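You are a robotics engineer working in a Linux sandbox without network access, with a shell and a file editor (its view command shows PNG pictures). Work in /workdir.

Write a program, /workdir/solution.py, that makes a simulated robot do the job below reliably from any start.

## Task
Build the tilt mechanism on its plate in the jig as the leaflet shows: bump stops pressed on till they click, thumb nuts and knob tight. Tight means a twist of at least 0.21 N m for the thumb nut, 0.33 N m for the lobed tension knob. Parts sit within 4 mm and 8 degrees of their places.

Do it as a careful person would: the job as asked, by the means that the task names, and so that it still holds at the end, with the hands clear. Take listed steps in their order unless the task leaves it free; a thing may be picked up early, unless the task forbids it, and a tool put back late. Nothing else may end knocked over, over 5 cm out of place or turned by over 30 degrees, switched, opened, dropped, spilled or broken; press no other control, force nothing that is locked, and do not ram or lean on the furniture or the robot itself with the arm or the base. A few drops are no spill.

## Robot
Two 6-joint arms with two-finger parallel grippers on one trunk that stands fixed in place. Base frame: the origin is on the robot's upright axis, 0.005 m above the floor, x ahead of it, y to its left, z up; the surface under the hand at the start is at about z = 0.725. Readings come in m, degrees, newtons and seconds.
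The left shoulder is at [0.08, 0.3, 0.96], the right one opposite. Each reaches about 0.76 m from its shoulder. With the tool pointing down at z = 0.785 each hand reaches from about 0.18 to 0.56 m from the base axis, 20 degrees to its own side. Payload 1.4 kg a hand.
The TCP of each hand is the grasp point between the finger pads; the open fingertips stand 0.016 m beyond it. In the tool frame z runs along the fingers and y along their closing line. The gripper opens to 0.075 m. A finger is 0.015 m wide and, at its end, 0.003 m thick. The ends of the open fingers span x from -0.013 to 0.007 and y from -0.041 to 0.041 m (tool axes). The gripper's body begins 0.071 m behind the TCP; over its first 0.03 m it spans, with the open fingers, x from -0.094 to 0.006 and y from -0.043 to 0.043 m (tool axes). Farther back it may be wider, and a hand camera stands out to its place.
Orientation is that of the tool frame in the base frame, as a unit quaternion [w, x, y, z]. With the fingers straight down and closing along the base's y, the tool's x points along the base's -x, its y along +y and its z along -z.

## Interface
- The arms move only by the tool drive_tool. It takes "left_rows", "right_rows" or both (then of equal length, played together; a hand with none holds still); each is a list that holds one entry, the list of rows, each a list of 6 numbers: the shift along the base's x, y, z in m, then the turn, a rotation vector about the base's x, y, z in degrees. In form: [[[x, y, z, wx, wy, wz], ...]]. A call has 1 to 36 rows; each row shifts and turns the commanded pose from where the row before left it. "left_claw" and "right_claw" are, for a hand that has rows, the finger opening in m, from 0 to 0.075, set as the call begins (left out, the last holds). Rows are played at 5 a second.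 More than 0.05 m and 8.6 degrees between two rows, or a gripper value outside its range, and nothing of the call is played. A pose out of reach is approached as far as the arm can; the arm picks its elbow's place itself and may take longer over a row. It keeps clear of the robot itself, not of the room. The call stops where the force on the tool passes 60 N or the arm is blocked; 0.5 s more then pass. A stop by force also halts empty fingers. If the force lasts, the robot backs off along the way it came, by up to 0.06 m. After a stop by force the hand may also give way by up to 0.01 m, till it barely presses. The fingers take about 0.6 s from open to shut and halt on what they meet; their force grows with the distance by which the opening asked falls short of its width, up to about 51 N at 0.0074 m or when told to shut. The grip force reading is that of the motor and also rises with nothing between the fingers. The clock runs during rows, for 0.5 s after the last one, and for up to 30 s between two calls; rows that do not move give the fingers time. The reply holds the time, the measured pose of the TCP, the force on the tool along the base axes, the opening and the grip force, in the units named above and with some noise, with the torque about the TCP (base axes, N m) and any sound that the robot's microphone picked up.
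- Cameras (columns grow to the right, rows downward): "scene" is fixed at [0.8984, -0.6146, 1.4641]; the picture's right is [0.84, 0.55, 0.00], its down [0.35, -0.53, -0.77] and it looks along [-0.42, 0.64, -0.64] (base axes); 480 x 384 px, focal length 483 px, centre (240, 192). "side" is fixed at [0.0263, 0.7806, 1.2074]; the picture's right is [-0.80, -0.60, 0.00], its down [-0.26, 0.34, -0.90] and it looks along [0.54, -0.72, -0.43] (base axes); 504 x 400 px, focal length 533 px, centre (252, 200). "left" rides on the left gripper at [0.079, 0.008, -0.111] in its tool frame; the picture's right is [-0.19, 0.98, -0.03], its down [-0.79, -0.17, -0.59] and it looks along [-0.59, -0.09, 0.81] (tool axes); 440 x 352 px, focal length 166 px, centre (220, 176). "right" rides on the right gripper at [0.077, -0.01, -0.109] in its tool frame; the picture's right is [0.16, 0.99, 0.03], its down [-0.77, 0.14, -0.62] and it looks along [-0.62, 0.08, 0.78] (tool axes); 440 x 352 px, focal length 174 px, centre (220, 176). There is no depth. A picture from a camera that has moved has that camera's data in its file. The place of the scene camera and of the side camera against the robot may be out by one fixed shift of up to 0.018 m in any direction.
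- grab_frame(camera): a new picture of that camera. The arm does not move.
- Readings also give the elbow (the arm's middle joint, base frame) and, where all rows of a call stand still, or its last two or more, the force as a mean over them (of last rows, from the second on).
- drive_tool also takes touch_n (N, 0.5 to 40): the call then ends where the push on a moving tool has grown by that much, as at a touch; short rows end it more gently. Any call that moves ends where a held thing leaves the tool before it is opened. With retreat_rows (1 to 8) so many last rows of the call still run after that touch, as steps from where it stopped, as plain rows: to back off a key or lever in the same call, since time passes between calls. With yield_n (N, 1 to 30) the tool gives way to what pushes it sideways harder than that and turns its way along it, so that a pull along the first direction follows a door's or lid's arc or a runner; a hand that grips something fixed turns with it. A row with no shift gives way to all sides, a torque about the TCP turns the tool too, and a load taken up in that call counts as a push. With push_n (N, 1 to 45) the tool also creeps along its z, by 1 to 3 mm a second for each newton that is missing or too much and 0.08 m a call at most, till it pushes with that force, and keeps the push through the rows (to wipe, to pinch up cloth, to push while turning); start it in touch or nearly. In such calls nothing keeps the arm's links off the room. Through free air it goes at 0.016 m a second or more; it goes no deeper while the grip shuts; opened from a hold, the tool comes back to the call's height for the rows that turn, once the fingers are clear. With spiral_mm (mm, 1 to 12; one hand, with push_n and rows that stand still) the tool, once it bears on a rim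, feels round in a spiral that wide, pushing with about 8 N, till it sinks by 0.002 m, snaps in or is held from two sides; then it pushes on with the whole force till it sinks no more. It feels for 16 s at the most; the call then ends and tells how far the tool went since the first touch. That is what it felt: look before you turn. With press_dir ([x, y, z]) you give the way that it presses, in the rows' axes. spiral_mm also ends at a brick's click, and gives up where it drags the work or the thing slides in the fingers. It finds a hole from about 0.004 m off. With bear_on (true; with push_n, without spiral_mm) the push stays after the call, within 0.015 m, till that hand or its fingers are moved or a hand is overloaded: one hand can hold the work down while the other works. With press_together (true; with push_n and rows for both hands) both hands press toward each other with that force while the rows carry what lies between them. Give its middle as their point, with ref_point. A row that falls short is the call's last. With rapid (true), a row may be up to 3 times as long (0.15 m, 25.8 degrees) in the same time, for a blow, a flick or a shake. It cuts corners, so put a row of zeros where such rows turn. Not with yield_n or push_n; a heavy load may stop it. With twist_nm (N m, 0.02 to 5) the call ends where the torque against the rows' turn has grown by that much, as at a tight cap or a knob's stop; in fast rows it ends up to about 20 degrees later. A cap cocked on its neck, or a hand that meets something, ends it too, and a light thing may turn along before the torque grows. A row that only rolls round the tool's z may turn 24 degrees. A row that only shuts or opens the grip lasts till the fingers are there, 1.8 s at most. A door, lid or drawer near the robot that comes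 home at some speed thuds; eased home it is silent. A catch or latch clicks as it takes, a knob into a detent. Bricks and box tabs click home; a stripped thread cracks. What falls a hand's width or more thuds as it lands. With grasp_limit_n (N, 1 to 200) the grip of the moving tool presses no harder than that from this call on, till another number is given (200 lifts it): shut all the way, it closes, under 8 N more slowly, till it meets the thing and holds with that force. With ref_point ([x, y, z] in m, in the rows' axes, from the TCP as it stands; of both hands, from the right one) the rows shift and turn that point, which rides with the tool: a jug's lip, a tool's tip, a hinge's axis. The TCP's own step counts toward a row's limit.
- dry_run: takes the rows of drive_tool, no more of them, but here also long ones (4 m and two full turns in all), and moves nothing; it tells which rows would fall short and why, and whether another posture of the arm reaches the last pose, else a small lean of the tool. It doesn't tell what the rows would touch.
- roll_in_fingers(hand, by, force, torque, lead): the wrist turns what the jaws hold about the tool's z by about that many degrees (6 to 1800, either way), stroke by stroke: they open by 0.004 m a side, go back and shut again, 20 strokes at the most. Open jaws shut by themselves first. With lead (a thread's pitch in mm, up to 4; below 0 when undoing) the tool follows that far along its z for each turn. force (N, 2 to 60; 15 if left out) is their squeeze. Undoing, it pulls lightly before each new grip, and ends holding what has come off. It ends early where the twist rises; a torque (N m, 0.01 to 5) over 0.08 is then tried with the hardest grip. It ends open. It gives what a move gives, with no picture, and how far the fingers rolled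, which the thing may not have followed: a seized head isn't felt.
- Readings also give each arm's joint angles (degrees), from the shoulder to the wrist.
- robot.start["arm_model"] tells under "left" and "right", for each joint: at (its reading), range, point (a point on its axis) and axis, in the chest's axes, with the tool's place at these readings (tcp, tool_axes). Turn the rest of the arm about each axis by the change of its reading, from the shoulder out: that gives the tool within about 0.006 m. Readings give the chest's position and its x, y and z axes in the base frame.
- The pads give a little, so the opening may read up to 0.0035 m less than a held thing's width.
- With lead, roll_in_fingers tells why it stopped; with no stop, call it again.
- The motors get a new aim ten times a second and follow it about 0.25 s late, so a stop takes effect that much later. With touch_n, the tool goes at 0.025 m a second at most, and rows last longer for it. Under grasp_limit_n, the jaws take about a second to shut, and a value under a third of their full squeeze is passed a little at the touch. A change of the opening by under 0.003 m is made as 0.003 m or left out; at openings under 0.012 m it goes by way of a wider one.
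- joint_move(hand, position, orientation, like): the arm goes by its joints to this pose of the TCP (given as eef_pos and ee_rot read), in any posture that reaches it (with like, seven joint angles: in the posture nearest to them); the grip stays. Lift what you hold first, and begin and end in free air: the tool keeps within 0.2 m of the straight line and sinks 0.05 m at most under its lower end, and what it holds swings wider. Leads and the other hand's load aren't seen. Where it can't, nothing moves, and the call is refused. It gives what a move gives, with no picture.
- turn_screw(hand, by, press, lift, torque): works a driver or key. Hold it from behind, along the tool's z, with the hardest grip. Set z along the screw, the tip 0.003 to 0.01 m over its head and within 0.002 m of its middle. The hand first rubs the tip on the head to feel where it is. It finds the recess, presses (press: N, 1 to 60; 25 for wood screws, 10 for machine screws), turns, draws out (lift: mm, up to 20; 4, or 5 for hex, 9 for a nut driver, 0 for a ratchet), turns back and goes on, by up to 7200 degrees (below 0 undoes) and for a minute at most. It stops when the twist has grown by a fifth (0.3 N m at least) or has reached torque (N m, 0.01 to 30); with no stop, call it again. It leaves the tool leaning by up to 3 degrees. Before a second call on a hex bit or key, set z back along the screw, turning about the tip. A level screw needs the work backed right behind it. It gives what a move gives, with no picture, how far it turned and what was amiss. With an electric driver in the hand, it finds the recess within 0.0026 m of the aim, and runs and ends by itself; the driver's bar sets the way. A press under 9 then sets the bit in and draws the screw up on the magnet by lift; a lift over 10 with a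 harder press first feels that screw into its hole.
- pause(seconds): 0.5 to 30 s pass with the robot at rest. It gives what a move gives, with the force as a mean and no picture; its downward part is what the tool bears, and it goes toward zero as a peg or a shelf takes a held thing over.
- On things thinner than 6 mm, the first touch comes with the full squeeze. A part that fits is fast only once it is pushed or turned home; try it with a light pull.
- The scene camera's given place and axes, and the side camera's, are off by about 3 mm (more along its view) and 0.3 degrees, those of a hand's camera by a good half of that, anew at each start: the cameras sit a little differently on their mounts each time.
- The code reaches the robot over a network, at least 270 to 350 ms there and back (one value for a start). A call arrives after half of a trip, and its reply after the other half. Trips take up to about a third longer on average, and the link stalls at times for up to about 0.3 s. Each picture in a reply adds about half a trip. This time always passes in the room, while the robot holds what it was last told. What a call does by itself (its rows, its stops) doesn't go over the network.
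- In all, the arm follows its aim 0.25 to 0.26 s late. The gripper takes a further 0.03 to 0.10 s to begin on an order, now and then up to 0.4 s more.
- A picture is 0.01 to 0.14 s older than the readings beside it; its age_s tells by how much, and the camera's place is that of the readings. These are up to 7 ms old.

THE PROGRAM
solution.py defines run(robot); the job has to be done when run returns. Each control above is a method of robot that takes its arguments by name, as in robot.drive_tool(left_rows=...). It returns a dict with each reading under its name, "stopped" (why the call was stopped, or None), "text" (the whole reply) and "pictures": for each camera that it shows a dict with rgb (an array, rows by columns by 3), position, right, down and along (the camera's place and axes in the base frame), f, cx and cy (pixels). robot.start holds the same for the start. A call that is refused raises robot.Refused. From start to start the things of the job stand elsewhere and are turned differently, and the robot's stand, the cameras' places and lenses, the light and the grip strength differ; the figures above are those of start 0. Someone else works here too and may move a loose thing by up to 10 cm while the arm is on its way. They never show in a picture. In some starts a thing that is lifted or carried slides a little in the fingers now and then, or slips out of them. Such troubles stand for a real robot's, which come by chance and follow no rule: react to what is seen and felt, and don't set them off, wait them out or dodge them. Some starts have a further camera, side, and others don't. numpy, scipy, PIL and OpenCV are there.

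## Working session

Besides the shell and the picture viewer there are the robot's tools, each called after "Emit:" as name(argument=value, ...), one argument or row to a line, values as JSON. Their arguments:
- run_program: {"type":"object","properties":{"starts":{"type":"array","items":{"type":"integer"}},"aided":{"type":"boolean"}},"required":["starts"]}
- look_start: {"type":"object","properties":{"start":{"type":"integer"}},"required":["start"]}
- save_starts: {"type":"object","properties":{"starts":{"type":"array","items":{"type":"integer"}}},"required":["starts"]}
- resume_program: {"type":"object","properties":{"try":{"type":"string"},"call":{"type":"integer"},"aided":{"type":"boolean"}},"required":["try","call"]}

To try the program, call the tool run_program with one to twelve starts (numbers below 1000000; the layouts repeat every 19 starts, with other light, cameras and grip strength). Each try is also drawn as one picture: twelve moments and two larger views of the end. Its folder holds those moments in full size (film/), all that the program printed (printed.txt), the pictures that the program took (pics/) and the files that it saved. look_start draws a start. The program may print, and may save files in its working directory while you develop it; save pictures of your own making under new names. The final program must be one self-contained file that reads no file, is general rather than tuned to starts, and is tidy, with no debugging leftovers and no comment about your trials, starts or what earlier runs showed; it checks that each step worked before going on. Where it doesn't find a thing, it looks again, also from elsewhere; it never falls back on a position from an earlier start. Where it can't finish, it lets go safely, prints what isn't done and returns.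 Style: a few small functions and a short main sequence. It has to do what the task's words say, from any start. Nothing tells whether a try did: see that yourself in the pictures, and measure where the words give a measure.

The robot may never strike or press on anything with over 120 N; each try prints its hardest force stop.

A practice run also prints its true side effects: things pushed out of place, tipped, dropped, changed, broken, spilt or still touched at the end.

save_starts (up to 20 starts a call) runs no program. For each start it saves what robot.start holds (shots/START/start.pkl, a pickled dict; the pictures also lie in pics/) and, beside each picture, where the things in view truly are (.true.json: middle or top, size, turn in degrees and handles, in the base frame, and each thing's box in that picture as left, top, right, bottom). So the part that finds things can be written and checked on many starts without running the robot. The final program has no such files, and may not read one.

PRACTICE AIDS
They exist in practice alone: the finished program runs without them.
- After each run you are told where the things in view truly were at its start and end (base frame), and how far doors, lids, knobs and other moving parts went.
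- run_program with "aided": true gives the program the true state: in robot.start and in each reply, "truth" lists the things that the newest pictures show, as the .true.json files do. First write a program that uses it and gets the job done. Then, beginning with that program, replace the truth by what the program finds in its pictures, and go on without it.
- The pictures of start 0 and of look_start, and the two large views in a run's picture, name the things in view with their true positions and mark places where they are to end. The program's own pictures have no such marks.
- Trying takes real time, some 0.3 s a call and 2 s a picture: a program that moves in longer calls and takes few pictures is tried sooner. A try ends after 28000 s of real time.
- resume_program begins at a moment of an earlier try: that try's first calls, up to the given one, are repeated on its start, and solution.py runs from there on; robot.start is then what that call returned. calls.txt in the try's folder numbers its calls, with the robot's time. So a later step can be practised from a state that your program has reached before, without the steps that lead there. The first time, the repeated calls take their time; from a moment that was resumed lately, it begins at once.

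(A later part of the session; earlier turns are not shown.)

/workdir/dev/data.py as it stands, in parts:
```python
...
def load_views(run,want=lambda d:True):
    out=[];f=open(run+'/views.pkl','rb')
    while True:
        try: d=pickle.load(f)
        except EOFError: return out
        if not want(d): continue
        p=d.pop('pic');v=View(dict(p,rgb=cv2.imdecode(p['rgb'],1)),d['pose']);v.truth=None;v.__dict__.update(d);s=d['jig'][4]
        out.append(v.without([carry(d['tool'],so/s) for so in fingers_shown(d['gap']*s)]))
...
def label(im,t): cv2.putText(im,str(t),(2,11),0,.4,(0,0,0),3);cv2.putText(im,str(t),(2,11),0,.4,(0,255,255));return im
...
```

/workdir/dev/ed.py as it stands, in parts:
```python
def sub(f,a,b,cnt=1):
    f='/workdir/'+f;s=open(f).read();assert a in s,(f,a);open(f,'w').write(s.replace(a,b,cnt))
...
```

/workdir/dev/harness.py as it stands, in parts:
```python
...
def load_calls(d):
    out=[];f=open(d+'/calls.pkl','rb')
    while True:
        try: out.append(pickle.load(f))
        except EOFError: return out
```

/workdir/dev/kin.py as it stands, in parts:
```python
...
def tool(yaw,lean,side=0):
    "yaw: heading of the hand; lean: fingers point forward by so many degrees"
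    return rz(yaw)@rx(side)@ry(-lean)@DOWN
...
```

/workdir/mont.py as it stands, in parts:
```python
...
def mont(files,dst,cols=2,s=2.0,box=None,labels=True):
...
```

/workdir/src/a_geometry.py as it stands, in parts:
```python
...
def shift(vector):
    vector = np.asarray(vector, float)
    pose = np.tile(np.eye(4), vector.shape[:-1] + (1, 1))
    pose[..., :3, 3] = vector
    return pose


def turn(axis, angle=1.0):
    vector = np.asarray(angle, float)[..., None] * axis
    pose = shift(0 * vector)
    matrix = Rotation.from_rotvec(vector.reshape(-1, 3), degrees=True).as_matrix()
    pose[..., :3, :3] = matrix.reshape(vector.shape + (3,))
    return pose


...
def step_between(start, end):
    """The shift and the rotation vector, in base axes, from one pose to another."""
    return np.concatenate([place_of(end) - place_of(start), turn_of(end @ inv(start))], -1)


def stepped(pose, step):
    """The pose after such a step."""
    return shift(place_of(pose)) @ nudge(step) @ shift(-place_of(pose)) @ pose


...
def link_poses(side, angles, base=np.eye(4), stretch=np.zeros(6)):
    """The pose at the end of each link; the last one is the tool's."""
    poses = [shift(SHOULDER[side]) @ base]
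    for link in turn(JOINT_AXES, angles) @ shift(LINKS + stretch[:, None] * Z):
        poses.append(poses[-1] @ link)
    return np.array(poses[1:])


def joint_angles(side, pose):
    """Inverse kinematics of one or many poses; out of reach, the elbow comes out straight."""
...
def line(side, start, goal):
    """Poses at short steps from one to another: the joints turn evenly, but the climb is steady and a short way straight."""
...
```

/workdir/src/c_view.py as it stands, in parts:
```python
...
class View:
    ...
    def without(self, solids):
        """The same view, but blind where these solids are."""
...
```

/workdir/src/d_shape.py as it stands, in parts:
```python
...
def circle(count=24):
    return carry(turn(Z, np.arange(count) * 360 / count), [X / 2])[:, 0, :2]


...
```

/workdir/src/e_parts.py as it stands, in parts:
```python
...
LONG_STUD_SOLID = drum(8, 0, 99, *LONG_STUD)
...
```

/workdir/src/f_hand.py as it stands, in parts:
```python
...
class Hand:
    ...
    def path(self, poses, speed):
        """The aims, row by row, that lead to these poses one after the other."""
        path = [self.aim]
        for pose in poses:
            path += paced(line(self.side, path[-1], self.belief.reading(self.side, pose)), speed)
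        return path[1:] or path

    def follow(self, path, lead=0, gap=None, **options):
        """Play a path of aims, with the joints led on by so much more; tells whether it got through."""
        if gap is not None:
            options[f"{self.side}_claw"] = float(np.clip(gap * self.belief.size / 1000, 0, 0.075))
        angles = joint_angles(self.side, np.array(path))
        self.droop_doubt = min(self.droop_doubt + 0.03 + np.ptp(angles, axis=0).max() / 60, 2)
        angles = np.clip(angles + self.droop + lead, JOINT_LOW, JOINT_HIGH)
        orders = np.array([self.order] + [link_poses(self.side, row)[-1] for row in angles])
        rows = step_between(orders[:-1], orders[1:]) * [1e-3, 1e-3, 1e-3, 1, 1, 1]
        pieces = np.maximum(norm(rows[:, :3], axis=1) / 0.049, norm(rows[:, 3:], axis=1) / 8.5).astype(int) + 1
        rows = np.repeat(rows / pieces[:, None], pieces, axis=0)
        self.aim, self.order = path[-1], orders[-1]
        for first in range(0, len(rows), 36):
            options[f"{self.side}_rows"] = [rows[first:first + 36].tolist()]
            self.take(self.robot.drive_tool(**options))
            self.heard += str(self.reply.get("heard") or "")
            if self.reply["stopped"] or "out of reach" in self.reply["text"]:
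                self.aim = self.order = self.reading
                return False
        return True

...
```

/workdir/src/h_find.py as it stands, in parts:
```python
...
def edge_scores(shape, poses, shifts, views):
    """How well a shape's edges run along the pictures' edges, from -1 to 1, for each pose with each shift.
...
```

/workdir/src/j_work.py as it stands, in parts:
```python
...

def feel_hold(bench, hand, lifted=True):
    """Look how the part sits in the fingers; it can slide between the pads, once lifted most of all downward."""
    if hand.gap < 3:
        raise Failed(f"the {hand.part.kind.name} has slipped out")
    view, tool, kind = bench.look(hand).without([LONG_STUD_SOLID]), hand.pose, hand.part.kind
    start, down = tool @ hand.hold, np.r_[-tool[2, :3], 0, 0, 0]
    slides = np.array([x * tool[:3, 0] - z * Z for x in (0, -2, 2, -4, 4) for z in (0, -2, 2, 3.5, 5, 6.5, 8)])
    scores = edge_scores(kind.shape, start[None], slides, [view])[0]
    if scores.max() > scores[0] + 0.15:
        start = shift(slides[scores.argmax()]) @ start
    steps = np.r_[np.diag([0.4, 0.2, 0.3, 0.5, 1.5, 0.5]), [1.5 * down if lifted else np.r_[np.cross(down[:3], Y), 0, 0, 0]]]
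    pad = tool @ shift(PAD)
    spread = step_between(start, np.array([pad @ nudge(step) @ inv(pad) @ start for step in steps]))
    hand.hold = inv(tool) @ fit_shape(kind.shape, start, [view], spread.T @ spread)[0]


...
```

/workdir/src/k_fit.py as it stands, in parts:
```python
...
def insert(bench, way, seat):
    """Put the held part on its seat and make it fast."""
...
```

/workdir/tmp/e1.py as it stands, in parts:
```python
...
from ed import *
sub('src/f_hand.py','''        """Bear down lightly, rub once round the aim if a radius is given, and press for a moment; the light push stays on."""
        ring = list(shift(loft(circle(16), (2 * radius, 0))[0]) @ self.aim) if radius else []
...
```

View /workdir/tmp/a.png

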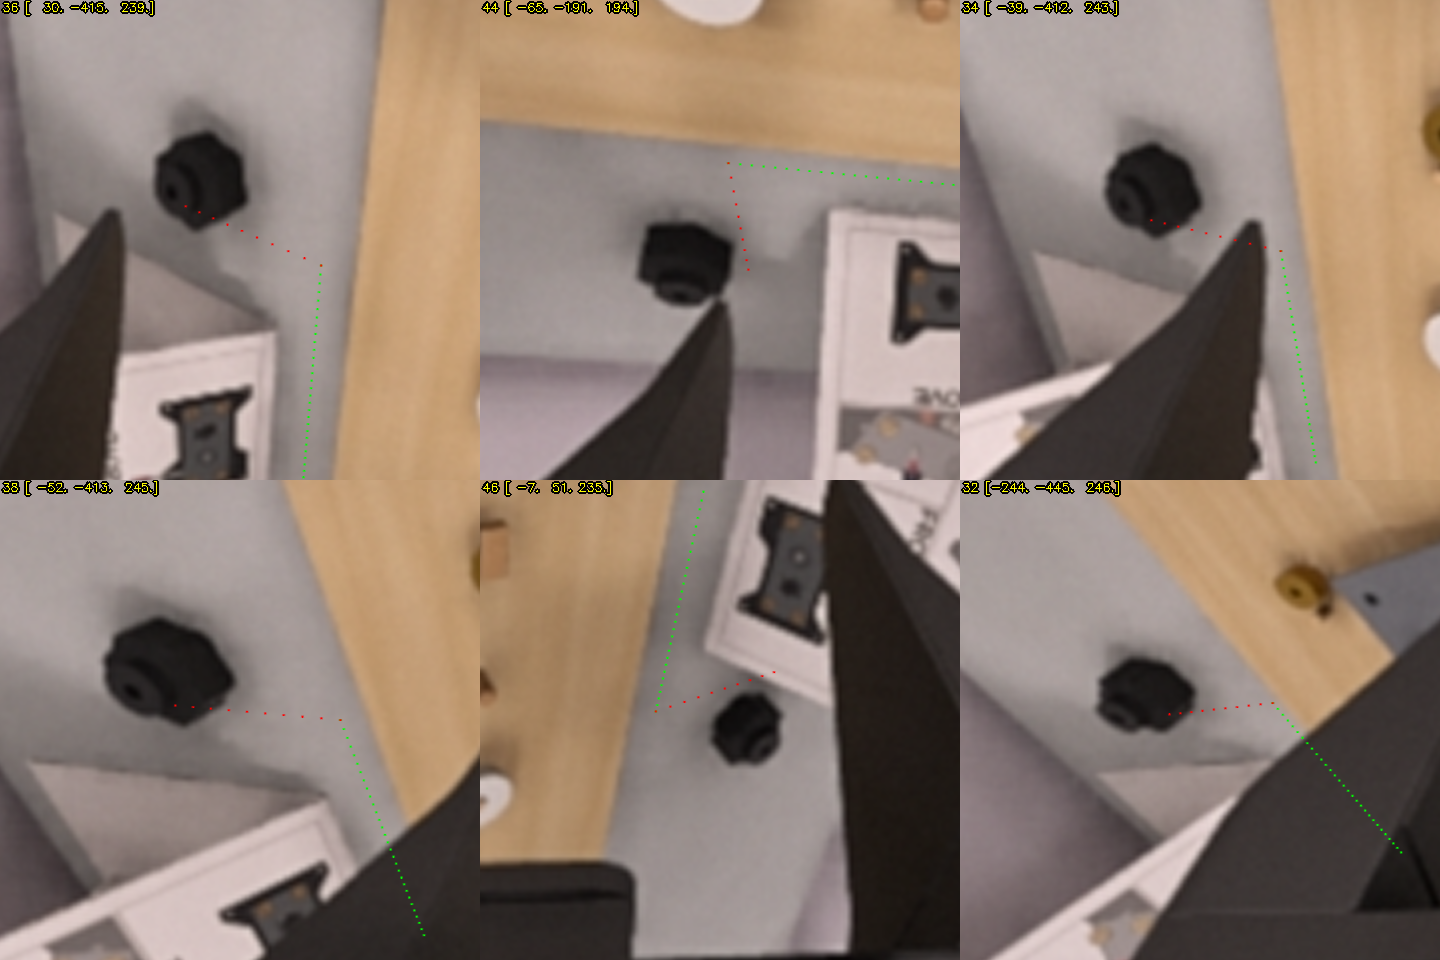

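```bash
cd /workdir && grep -c -E "out of reach|blocked" runs/016_*/log.txt; grep -h -E "out of reach|blocked" runs/016_*/log.txt | sed -E 's/ +/ /g' | cut -c1-260 | head; cat > tmp/ds.py <<'E'
import sys;sys.path[:0]=['dev','src']
from data import *
C=load_calls('runs/'+sys.argv[1]);side=sys.argv[2];a,b=int(sys.argv[3]),int(sys.argv[4])
def rd(rep):
    w,x,y,z=rep[side+'_ee_rot'];T=shift(1e3*np.array(rep[side+'_eef_pos']));T[:3,:3]=Rotation.from_quat([x,y,z,w]).as_matrix();return T
T=rd(C[0][2])
for n,(name,k,rep) in enumerate(C):
    if side+'_rows' in k:
        for r in k[side+'_rows'][0]: T=stepped(T,np.array(r)*[1e3,1e3,1e3,1,1,1])
        if rep['stopped'] or 'out of reach' in rep['text']: T=rd(rep)
        if a<=n<=b and len(k[side+'_rows'][0])==7 and n%int(sys.argv[5])==0: print(n,joint_angles(side,rd(rep)).round(),(joint_angles(side,T)-joint_angles(side,rd(rep))).round(1))
E
python3 tmp/ds.py 016_start19 right 1000 1520 7
```

```text
runs/016_start19/log.txt:0
runs/016_start22/log.txt:0
runs/016_start23/log.txt:0
runs/016_start25/log.txt:0
runs/016_start26/log.txt:0
runs/016_start27/log.txt:0
runs/016_start29/log.txt:0
runs/016_start30/log.txt:0
runs/016_start32/log.txt:0
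runs/016_start37/log.txt:0
1008 [ 49.  47.  72.  57.  -4. -79.] [-0.6  0.1  3.  -0.6  1.5 -0.6]
1057 [ 39.  47.  77.  57.   2. 104.] [ 0.4 -1.1  2.2 -0.4 -0.1  0.3]
1071 [ 39.  43.  70.  68.   2. 104.] [ 0.3 -2.1  0.9 -0.4 -0.1  0.3]
1099 [ 40.  47.  76.  58.   2. 103.] [ 0.1 -1.2  2.2 -0.5 -0.2  0.2]
1134 [ 39.  47.  76.  57.   0. 104.] [ 0.1 -0.9  1.6 -0.3 -0.1  0.3]
1169 [ 39.  46.  77.  56.   1. 104.] [ 0.1 -1.   2.1 -0.9  0.   0.2]
1190 [ 39.  46.  79.  55.   1. 102.] [-0.1 -1.   2.3 -1.   0.1  0.1]
1211 [ 39.  43.  72.  66.   1. 102.] [ 0.2 -2.7  2.3 -1.5 -0.   0.3]
1239 [ 39.  46.  79.  55.   0. 101.] [ 0.2 -1.1  2.8 -1.4  0.3  0.4]
1246 [ 39.  42.  72.  66.   0. 102.] [ 0.2 -3.   2.5 -1.5 -0.2  0.3]
1253 [ 39.  42.  71.  66.   0. 102.] [ 0.1 -3.   3.  -2.1 -0.3  0.3]
1267 [ 38.  46.  78.  55.  -1. 101.] [ 0.2 -1.7  3.2 -1.9  0.1  0.5]
1288 [ 38.  43.  72.  66.  -2. 101.] [ 0.2 -3.   2.7 -1.8 -0.3  0.3]
1295 [ 38.  43.  70.  67.  -2. 102.] [ 0.3 -3.3  3.5 -2.2 -0.3  0.5]
1316 [ 40.  48.  76.  57.   2. 100.] [ 0.1 -2.9  3.  -1.5 -0.8  0.8]
1414 [  54.   46.   77.   56.   -4. -113.] [ 0.7 -0.8  1.4 -0.4  0.2  0.7]
1449 [  56.   48.   79.   53.   -3. -112.] [ 0.7 -0.8  1.2 -0.2  0.3  1.1]
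```

```bash
cd /workdir && cat > tmp/ds.py <<'E'
import sys,re;sys.path[:0]=['dev','src']
from data import *
ims=[]
for run,side in product(sys.argv[1:],('left','right')):
    C=load_calls('runs/'+run)
    G={int(l.split()[0]) for l in open('runs/'+run+'/log.txt') if ' glide ' in l}
    def rd(rep):
        w,x,y,z=rep[side+'_ee_rot'];T=shift(1e3*np.array(rep[side+'_eef_pos']));T[:3,:3]=Rotation.from_quat([x,y,z,w]).as_matrix();return T
    T=rd(C[0][2]);im=np.full((240,850,3),255,np.uint8)
    for k in range(-20,21,10): cv2.line(im,(0,120-5*k),(850,120-5*k),(200,200,200))
    for k in range(0,1700,200): cv2.line(im,(k//2,0),(k//2,240),(200,200,200))
    for n,(name,k,rep) in enumerate(C):
        if side+'_rows' in k:
            for r in k[side+'_rows'][0]: T=stepped(T,np.array(r)*[1e3,1e3,1e3,1,1,1])
            if rep['stopped'] or 'out of reach' in rep['text']: T=rd(rep);cv2.line(im,(n//2,0),(n//2,20),(0,0,0))
            if n in G:
                d=step_between(rd(rep),T)
                for v,c in zip(d[[0,1,2,5]]*[1,1,1,10],((0,0,255),(0,160,0),(255,0,0),(0,0,0))): cv2.circle(im,(n//2,int(120-5*v)),1,c,-1)
    ims.append(label(im,run+side))
mont(ims,'tmp/a.png',2,1)
E
python3 tmp/ds.py 016_start19 016_start23 016_start30 016_start29
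```

```text
(no output)
```

View /workdir/tmp/a.png

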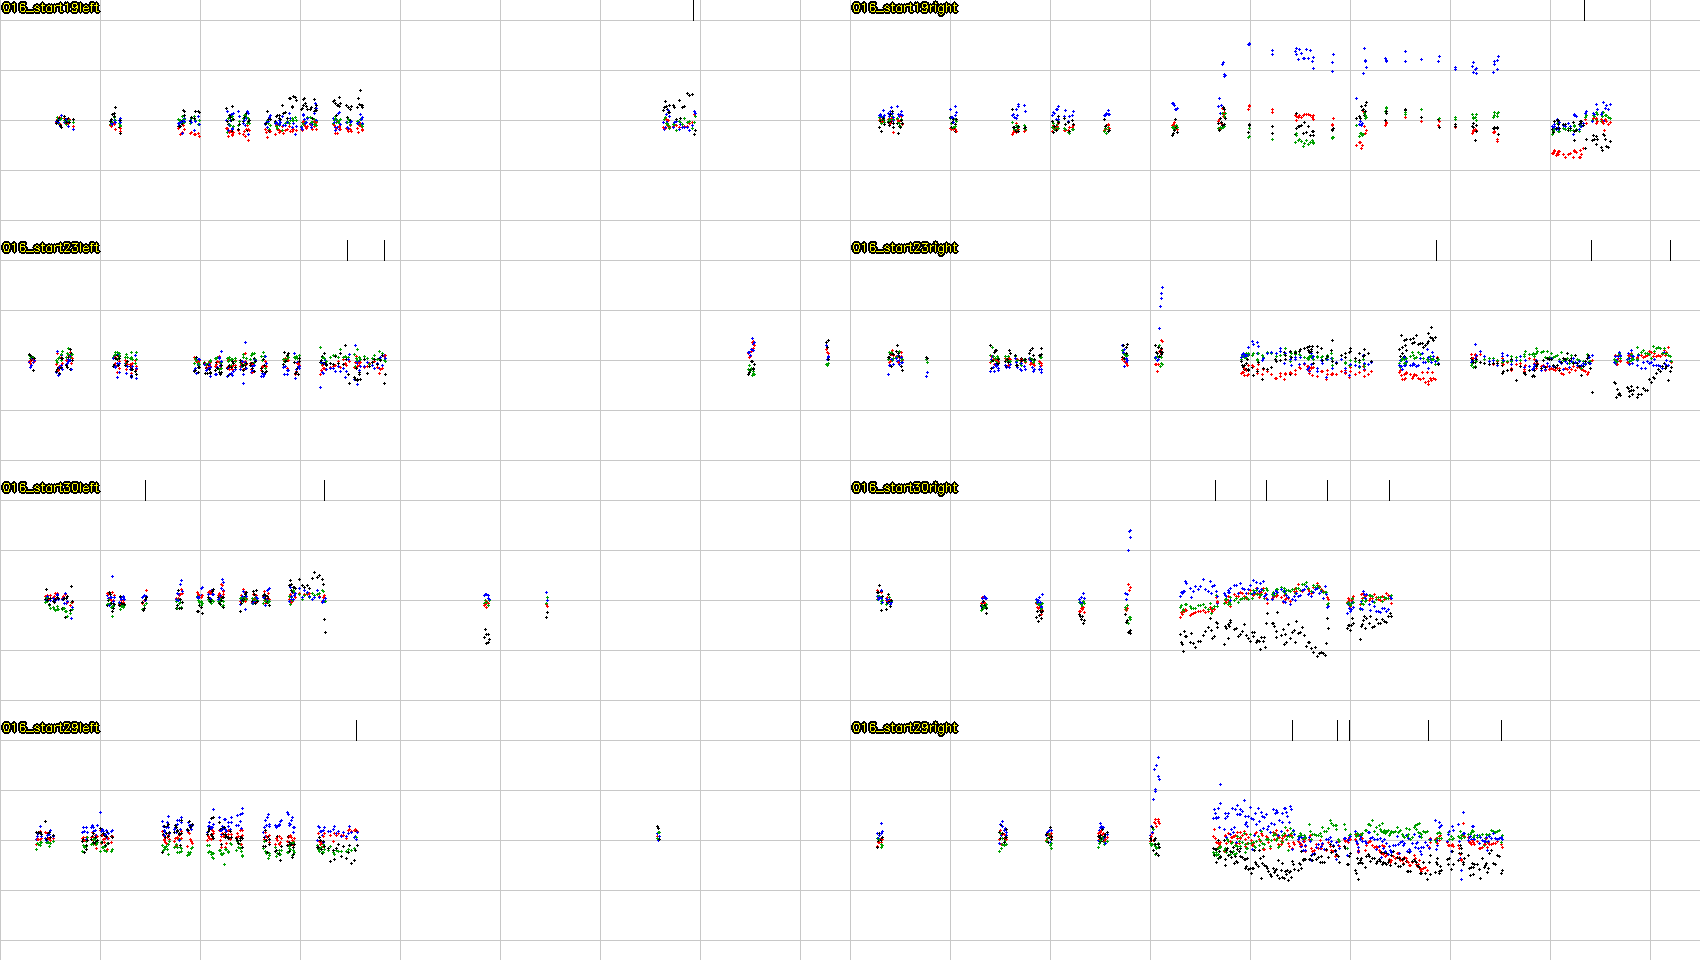

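```bash
cd /workdir && sed -n '1030,1032p' runs/016_start19/calls.txt | cut -c1-600; ls runs/016_start19 | head -30; cat > tmp/ds2.py <<'E'
import sys,re;sys.path[:0]=['dev','src']
from data import *
def rd(rep,side):
    w,x,y,z=rep[side+'_ee_rot'];T=shift(1e3*np.array(rep[side+'_eef_pos']));T[:3,:3]=Rotation.from_quat([x,y,z,w]).as_matrix();return T
for run,side,spans in (('016_start19','right',[(1405,1465)]),('016_start23','right',[(1100,1170)]),('016_start29','right',[(730,880),(1100,1150)])):
    C=load_calls('runs/'+run)
    G={int(l.split()[0]) for l in open('runs/'+run+'/log.txt') if ' glide ' in l}
    for dec in ((9,9),(5,5),(4,4),(4,2),(4,1),(3,3)):
        T=rd(C[0][2],side);D={}
        for n,(name,k,rep) in enumerate(C):
            if side+'_rows' in k:
                R=np.array(k[side+'_rows'][0]);R=np.c_[R[:,:3].round(dec[0])*1e3,R[:,3:].round(dec[1])]
                for M in turn(R[:,3:]): T[:3,:3]=M[:3,:3]@T[:3,:3]
                T[:3,3]+=R[:,:3].sum(0)
                if rep['stopped']: T=rd(rep,side)
                if n in G: D[n]=step_between(rd(rep,side),T)
        print(run,dec,[np.mean([d for n,d in D.items() if a<n<b],0).round(1) for a,b in spans])
E
python3 tmp/ds2.py
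```

```text
1030 2506.4 s drive_tool
1031 2508.7 s drive_tool
1032 2510.9 s drive_tool
calls.pkl
calls.txt
ck_pulled.pkl
ck_s0.pkl
ck_s1.pkl
ck_s10.pkl
ck_s11.pkl
ck_s12.pkl
ck_s13.pkl
ck_s2.pkl
ck_s3.pkl
ck_s4.pkl
ck_s5.pkl
ck_s6.pkl
ck_s7.pkl
ck_s8.pkl
ck_s9.pkl
ck_survey.pkl
film
film.png
log.txt
pics
printed.txt
solution.py
views.pkl
016_start19 (9, 9) [array([-6.7, -1.7, -1. , -0.3, -0. , -0.1])]
016_start19 (5, 5) [array([-6.9, -1.5, -1. , -0.3, -0. , -0.1])]
016_start19 (4, 4) [array([-0.7, -0. ,  0.2, -0.4, -0. , -0.1])]
016_start19 (4, 2) [array([-0.7, -0. ,  0.2, -0.1, -0. ,  0. ])]
016_start19 (4, 1) [array([ -0.7,  -0. ,   0.2,   0.3,  -1.5, -18. ])]
016_start19 (3, 3) [array([-18.2,   5.9,  54.1,  -0.4,  -0. ,  -0.1])]
016_start23 (9, 9) [array([-3.4,  0.2, -0.4,  0.2,  0.2,  0.3])]
016_start23 (5, 5) [array([-3.2,  0.4, -0.6,  0.2,  0.2,  0.3])]
016_start23 (4, 4) [array([-0.6,  1. ,  1.6,  0.2,  0.2,  0.3])]
016_start23 (4, 2) [array([-0.6,  1. ,  1.6,  0.1, -0.1, -0.3])]
016_start23 (4, 1) [array([-0.6,  1. ,  1.6, -8.6,  5.1,  5. ])]
016_start23 (3, 3) [array([ 55.5, -30.1,   1. ,   0.2,   0.2,   0.4])]
016_start29 (9, 9) [array([ 0.1, -0.8,  4.2, -0. , -0. , -0.5]), array([-4.7,  1.6, -1. ,  0.2, -0.6, -0.5])]
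016_start29 (5, 5) [array([ 0.2, -0.7,  4.3, -0. , -0. , -0.5]), array([-4.6,  1.4, -1. ,  0.2, -0.6, -0.5])]
016_start29 (4, 4) [array([-0.3, -2. ,  2.2, -0. , -0. , -0.5]), array([-0. ,  1.2,  0.3,  0.2, -0.6, -0.5])]
016_start29 (4, 2) [array([-0.3, -2. ,  2.2,  0.2, -0.1, -0.3]), array([-0. ,  1.2,  0.3,  0.1, -0.4, -0.3])]
016_start29 (4, 1) [array([-0.3, -2. ,  2.2,  2.5, -0.8, -3.2]), array([-0. ,  1.2,  0.3,  1.4, -0.6, -3.4])]
016_start29 (3, 3) [array([-52.5,   1.3,  20.4,  -0. ,  -0. ,  -0.4]), array([-8.1,  4.7, 25.8,  0.2, -0.6, -0.5])]
```

```bash
cd /workdir && cp -r src old/src_016 && cat dev/ed.py && python3 - <<'E'
import sys;sys.path.insert(0,'dev')
from ed import *
sub('src/f_hand.py','''        angles = np.clip(angles + self.droop + lead, JOINT_LOW, JOINT_HIGH)
        orders = np.array([self.order] + [link_poses(self.side, row)[-1] for row in angles])
        rows = step_between(orders[:-1], orders[1:]) * [1e-3, 1e-3, 1e-3, 1, 1, 1]
        pieces = np.maximum(norm(rows[:, :3], axis=1) / 0.049, norm(rows[:, 3:], axis=1) / 8.5).astype(int) + 1
        rows = np.repeat(rows / pieces[:, None], pieces, axis=0)
        self.aim, self.order = path[-1], orders[-1]
        for first in range(0, len(rows), 36):
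            options[f"{self.side}_rows"] = [rows[first:first + 36].tolist()]
''','''        self.aim, rows = path[-1], sum(map(self.rows_to, np.clip(angles + self.droop + lead, JOINT_LOW, JOINT_HIGH)), [])
        for first in range(0, len(rows), 36):
            options[f"{self.side}_rows"] = [rows[first:first + 36]]
''')
sub('src/f_hand.py','''    def follow(self, path''','''    def rows_to(self, angles):
        """Take the order on to these joint angles; returns the rows for that, no finer than the robot takes them."""
        step = step_between(self.order, link_poses(self.side, angles)[-1])
        pieces = int(max(norm(step[:3]) / 49, norm(step[3:]) / 8.5)) + 1
        move, swing = (step[:3] / pieces).round(1), (step[3:] / pieces).round(2)
        self.order = stepped(self.order, pieces * np.r_[move, swing])
        return [np.r_[move / 1000, swing].tolist()] * pieces

    def follow(self, path''')
E
cat > tmp/pv.py <<'E'
import sys;sys.path[:0]=['dev','src']
from data import *
from collections import defaultdict
S=defaultdict(list)
for r in sorted(glob.glob('runs/01[56]_*')):
    for v in load_views(r,lambda d:d['tag'].endswith('feel_hold')):
        kind=BYNAME[v.part];view=v.without([LONG_STUD_SOLID]);tool=v.tool;start=tool@v.hold;pad=tool@shift(PAD)
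        slides = np.array([x * tool[:3, 0] - z * Z for x in (0, -2, 2, -4, 4) for z in (0, -2, 2, 3.5, 5, 6.5, 8)])
        A=np.r_[0,-45:46:1.5]
        sc=edge_scores(kind.shape,pad@turn(Y,A)@inv(pad)@start,slides,[view])
        i,j=np.unravel_index(sc.argmax(),sc.shape)
        S[kind.name].append((r[5:8]+r[14:],v.n,sc[0,0],sc[0].max(),sc.max(),A[i],j))
for k,L in S.items():
    print(k,len(L),'median score0 %.2f'%np.median([l[2] for l in L]),'5%% %.2f'%np.percentile([l[2] for l in L],5))
    print('   ',' | '.join('%s@%d %.2f %.2f %.2f %g/%d'%l for l in L if l[4]>l[2]+.15 and abs(l[5])>4))
E
python3 tmp/pv.py
```

```text
def sub(f,a,b,cnt=1):
    f='/workdir/'+f;s=open(f).read();assert a in s,(f,a);open(f,'w').write(s.replace(a,b,cnt))
def between(f,a,b,new):
    f='/workdir/'+f;s=open(f).read();i=s.index(a);j=s.index(b,i) if b else len(s);open(f,'w').write(s[:i]+new+s[j:])
thumb nut 207 median score0 0.51 5% 0.19
    0151@65 0.16 0.58 0.59 -6/23 | 0151@84 0.26 0.34 0.45 -30/9 | 0151@87 0.29 0.33 0.50 -28.5/24 | 0152@80 0.22 0.32 0.64 -37.5/1 | 0152@83 0.13 0.32 0.67 -36/1 | 01535@163 0.31 0.57 0.58 -6/7 | 01535@166 0.32 0.53 0.54 -7.5/12 | 01619@1336 0.19 0.51 0.54 -13.5/5 | 01619@1491 0.23 0.49 0.51 4.5/1 | 01623@82 -0.01 0.25 0.42 -43.5/15 | 01623@85 0.13 0.13 0.33 -43.5/22 | 01623@791 0.55 0.57 0.73 -21/24 | 01623@794 0.44 0.58 0.72 -16.5/9 | 01623@824 0.42 0.52 0.72 -40.5/7 | 01623@850 0.40 0.51 0.73 -39/7 | 01623@879 0.31 0.45 0.73 -39/23 | 01623@924 0.48 0.53 0.71 -13.5/25 | 01623@952 0.39 0.56 0.64 -22.5/23 | 01623@981 0.30 0.50 0.63 -36/12 | 01623@1249 0.14 0.28 0.31 -22.5/31 | 01623@1252 0.04 0.21 0.31 -28.5/10 | 01623@1277 0.05 0.21 0.31 -40.5/25 | 01623@1303 0.16 0.22 0.32 -39/24 | 01623@1331 0.16 0.21 0.34 -39/24 | 01625@793 0.19 0.19 0.37 -39/26 | 01627@692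 0.38 0.51 0.54 -6/26
bump stop 189 median score0 0.45 5% 0.05
    0151@498 0.20 0.24 0.40 -24/6 | 01512@139 0.17 0.21 0.33 30/22 | 01512@273 -0.01 0.28 0.40 -19.5/20 | 01512@293 0.24 0.49 0.53 6/1 | 01536@120 0.13 0.16 0.35 37.5/8 | 01536@156 -0.06 0.01 0.10 43.5/21 | 0159@201 0.27 0.40 0.42 42/24 | 01619@411 0.38 0.53 0.56 4.5/3 | 01625@228 0.21 0.36 0.40 6/25 | 01626@174 0.33 0.41 0.52 -16.5/11 | 01626@177 0.21 0.26 0.52 45/22 | 01627@87 0.15 0.34 0.36 -4.5/24 | 01627@150 0.03 0.26 0.28 -15/34 | 01629@79 0.23 0.44 0.47 4.5/16 | 01630@113 0.17 0.37 0.45 28.5/22 | 01630@116 0.22 0.41 0.47 -27/20 | 01632@157 0.24 0.33 0.40 -34.5/25
saddle bush 100 median score0 0.54 5% 0.35
    01512@431 0.63 0.63 0.79 15/9 | 0152@272 0.56 0.67 0.74 15/24 | 0155@323 0.52 0.66 0.70 15/23 | 0159@166 0.35 0.40 0.54 13.5/7 | 01625@332 0.65 0.74 0.82 13.5/24 | 01630@363 0.61 0.75 0.77 6/23 | 01632@568 0.37 0.75 0.77 -4.5/14
pivot pin 30 median score0 0.42 5% 0.32
    0155@348 0.40 0.44 0.57 -27/15 | 01625@358 0.26 0.34 0.57 -18/32 | 01627@382 0.41 0.48 0.57 -22.5/9 | 01630@404 0.34 0.43 0.60 -22.5/31 | 01632@609 0.35 0.38 0.50 -4.5/7 | 01637@353 0.39 0.46 0.55 -19.5/0
small spring 38 median score0 0.27 5% 0.10
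    01512@474 0.19 0.26 0.38 -30/33 | 01512@477 0.24 0.25 0.40 -22.5/34 | 01513@407 0.17 0.30 0.42 16.5/14 | 0155@366 0.16 0.29 0.45 -25.5/30 | 0159@472 0.27 0.27 0.46 -25.5/28 | 01619@118 0.10 0.31 0.41 -30/29 | 01619@557 0.10 0.25 0.36 -19.5/34 | 01619@560 0.22 0.26 0.39 -31.5/27 | 01619@574 0.06 0.19 0.36 -43.5/14 | 01619@590 0.13 0.22 0.41 -40.5/27 | 01625@378 0.19 0.24 0.42 -37.5/20 | 01626@489 0.25 0.31 0.40 9/6 | 01626@492 0.20 0.33 0.38 19.5/1 | 01632@632 0.21 0.41 0.44 12/29
height lever rod 30 median score0 0.54 5% 0.44
    
spacer sleeve 178 median score0 0.53 5% 0.21
    01535@299 0.15 0.22 0.47 -45/22 | 01536@257 0.29 0.36 0.47 12/25 | 01536@350 0.21 0.35 0.43 19.5/23 | 0155@518 0.15 0.40 0.45 12/9 | 01632@754 0.34 0.44 0.52 -30/21 | 01637@491 -0.01 0.48 0.54 10.5/0 | 01637@494 0.19 0.38 0.45 12/10
mechanism cover 74 median score0 0.58 5% 0.08
    01619@747 0.13 0.24 0.29 -4.5/2 | 01619@771 0.08 0.13 0.30 22.5/10 | 01619@864 0.04 0.12 0.32 19.5/14 | 01619@890 0.03 0.16 0.27 25.5/0 | 01619@906 0.04 0.16 0.26 19.5/28 | 01619@920 0.09 0.16 0.26 19.5/26 | 01619@938 0.11 0.22 0.29 -4.5/7 | 01619@1084 0.20 0.21 0.35 6/9 | 01619@1116 0.18 0.23 0.35 7.5/9 | 01619@1244 0.18 0.25 0.37 7.5/2 | 01619@1293 0.17 0.28 0.41 7.5/14 | 01619@1301 0.18 0.28 0.38 6/2
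tension spring 39 median score0 0.43 5% 0.24
    01622@1027 0.27 0.56 0.67 -6/11 | 01623@489 0.36 0.50 0.60 22.5/24 | 01623@492 0.34 0.47 0.59 24/24 | 01625@924 0.26 0.45 0.71 31.5/1 | 01625@927 0.25 0.33 0.66 36/21 | 01627@423 0.47 0.58 0.66 -9/16 | 01627@426 0.37 0.50 0.61 -9/16 | 01627@1098 0.44 0.56 0.61 -7.5/7 | 01632@1253 0.32 0.54 0.57 4.5/24 | 01637@910 0.25 0.35 0.57 24/0 | 01637@913 0.20 0.32 0.47 -30/1
thrust disc 38 median score0 0.62 5% 0.41
    
tension knob 59 median score0 0.77 5% 0.54
    
```

```bash
cd /workdir && ls && wc -l src/*.py
```

```text
dev
leaflet.png
mont.py
old
pics
runs
shots
solution.py
src
start0
tmp
up.py
  168 src/a_geometry.py
  100 src/b_belief.py
  172 src/c_view.py
   97 src/d_shape.py
  187 src/e_parts.py
  199 src/f_hand.py
  218 src/g_plan.py
  175 src/h_find.py
  130 src/i_bench.py
  135 src/j_work.py
  169 src/k_fit.py
  107 src/l_job.py
 1857 total
```

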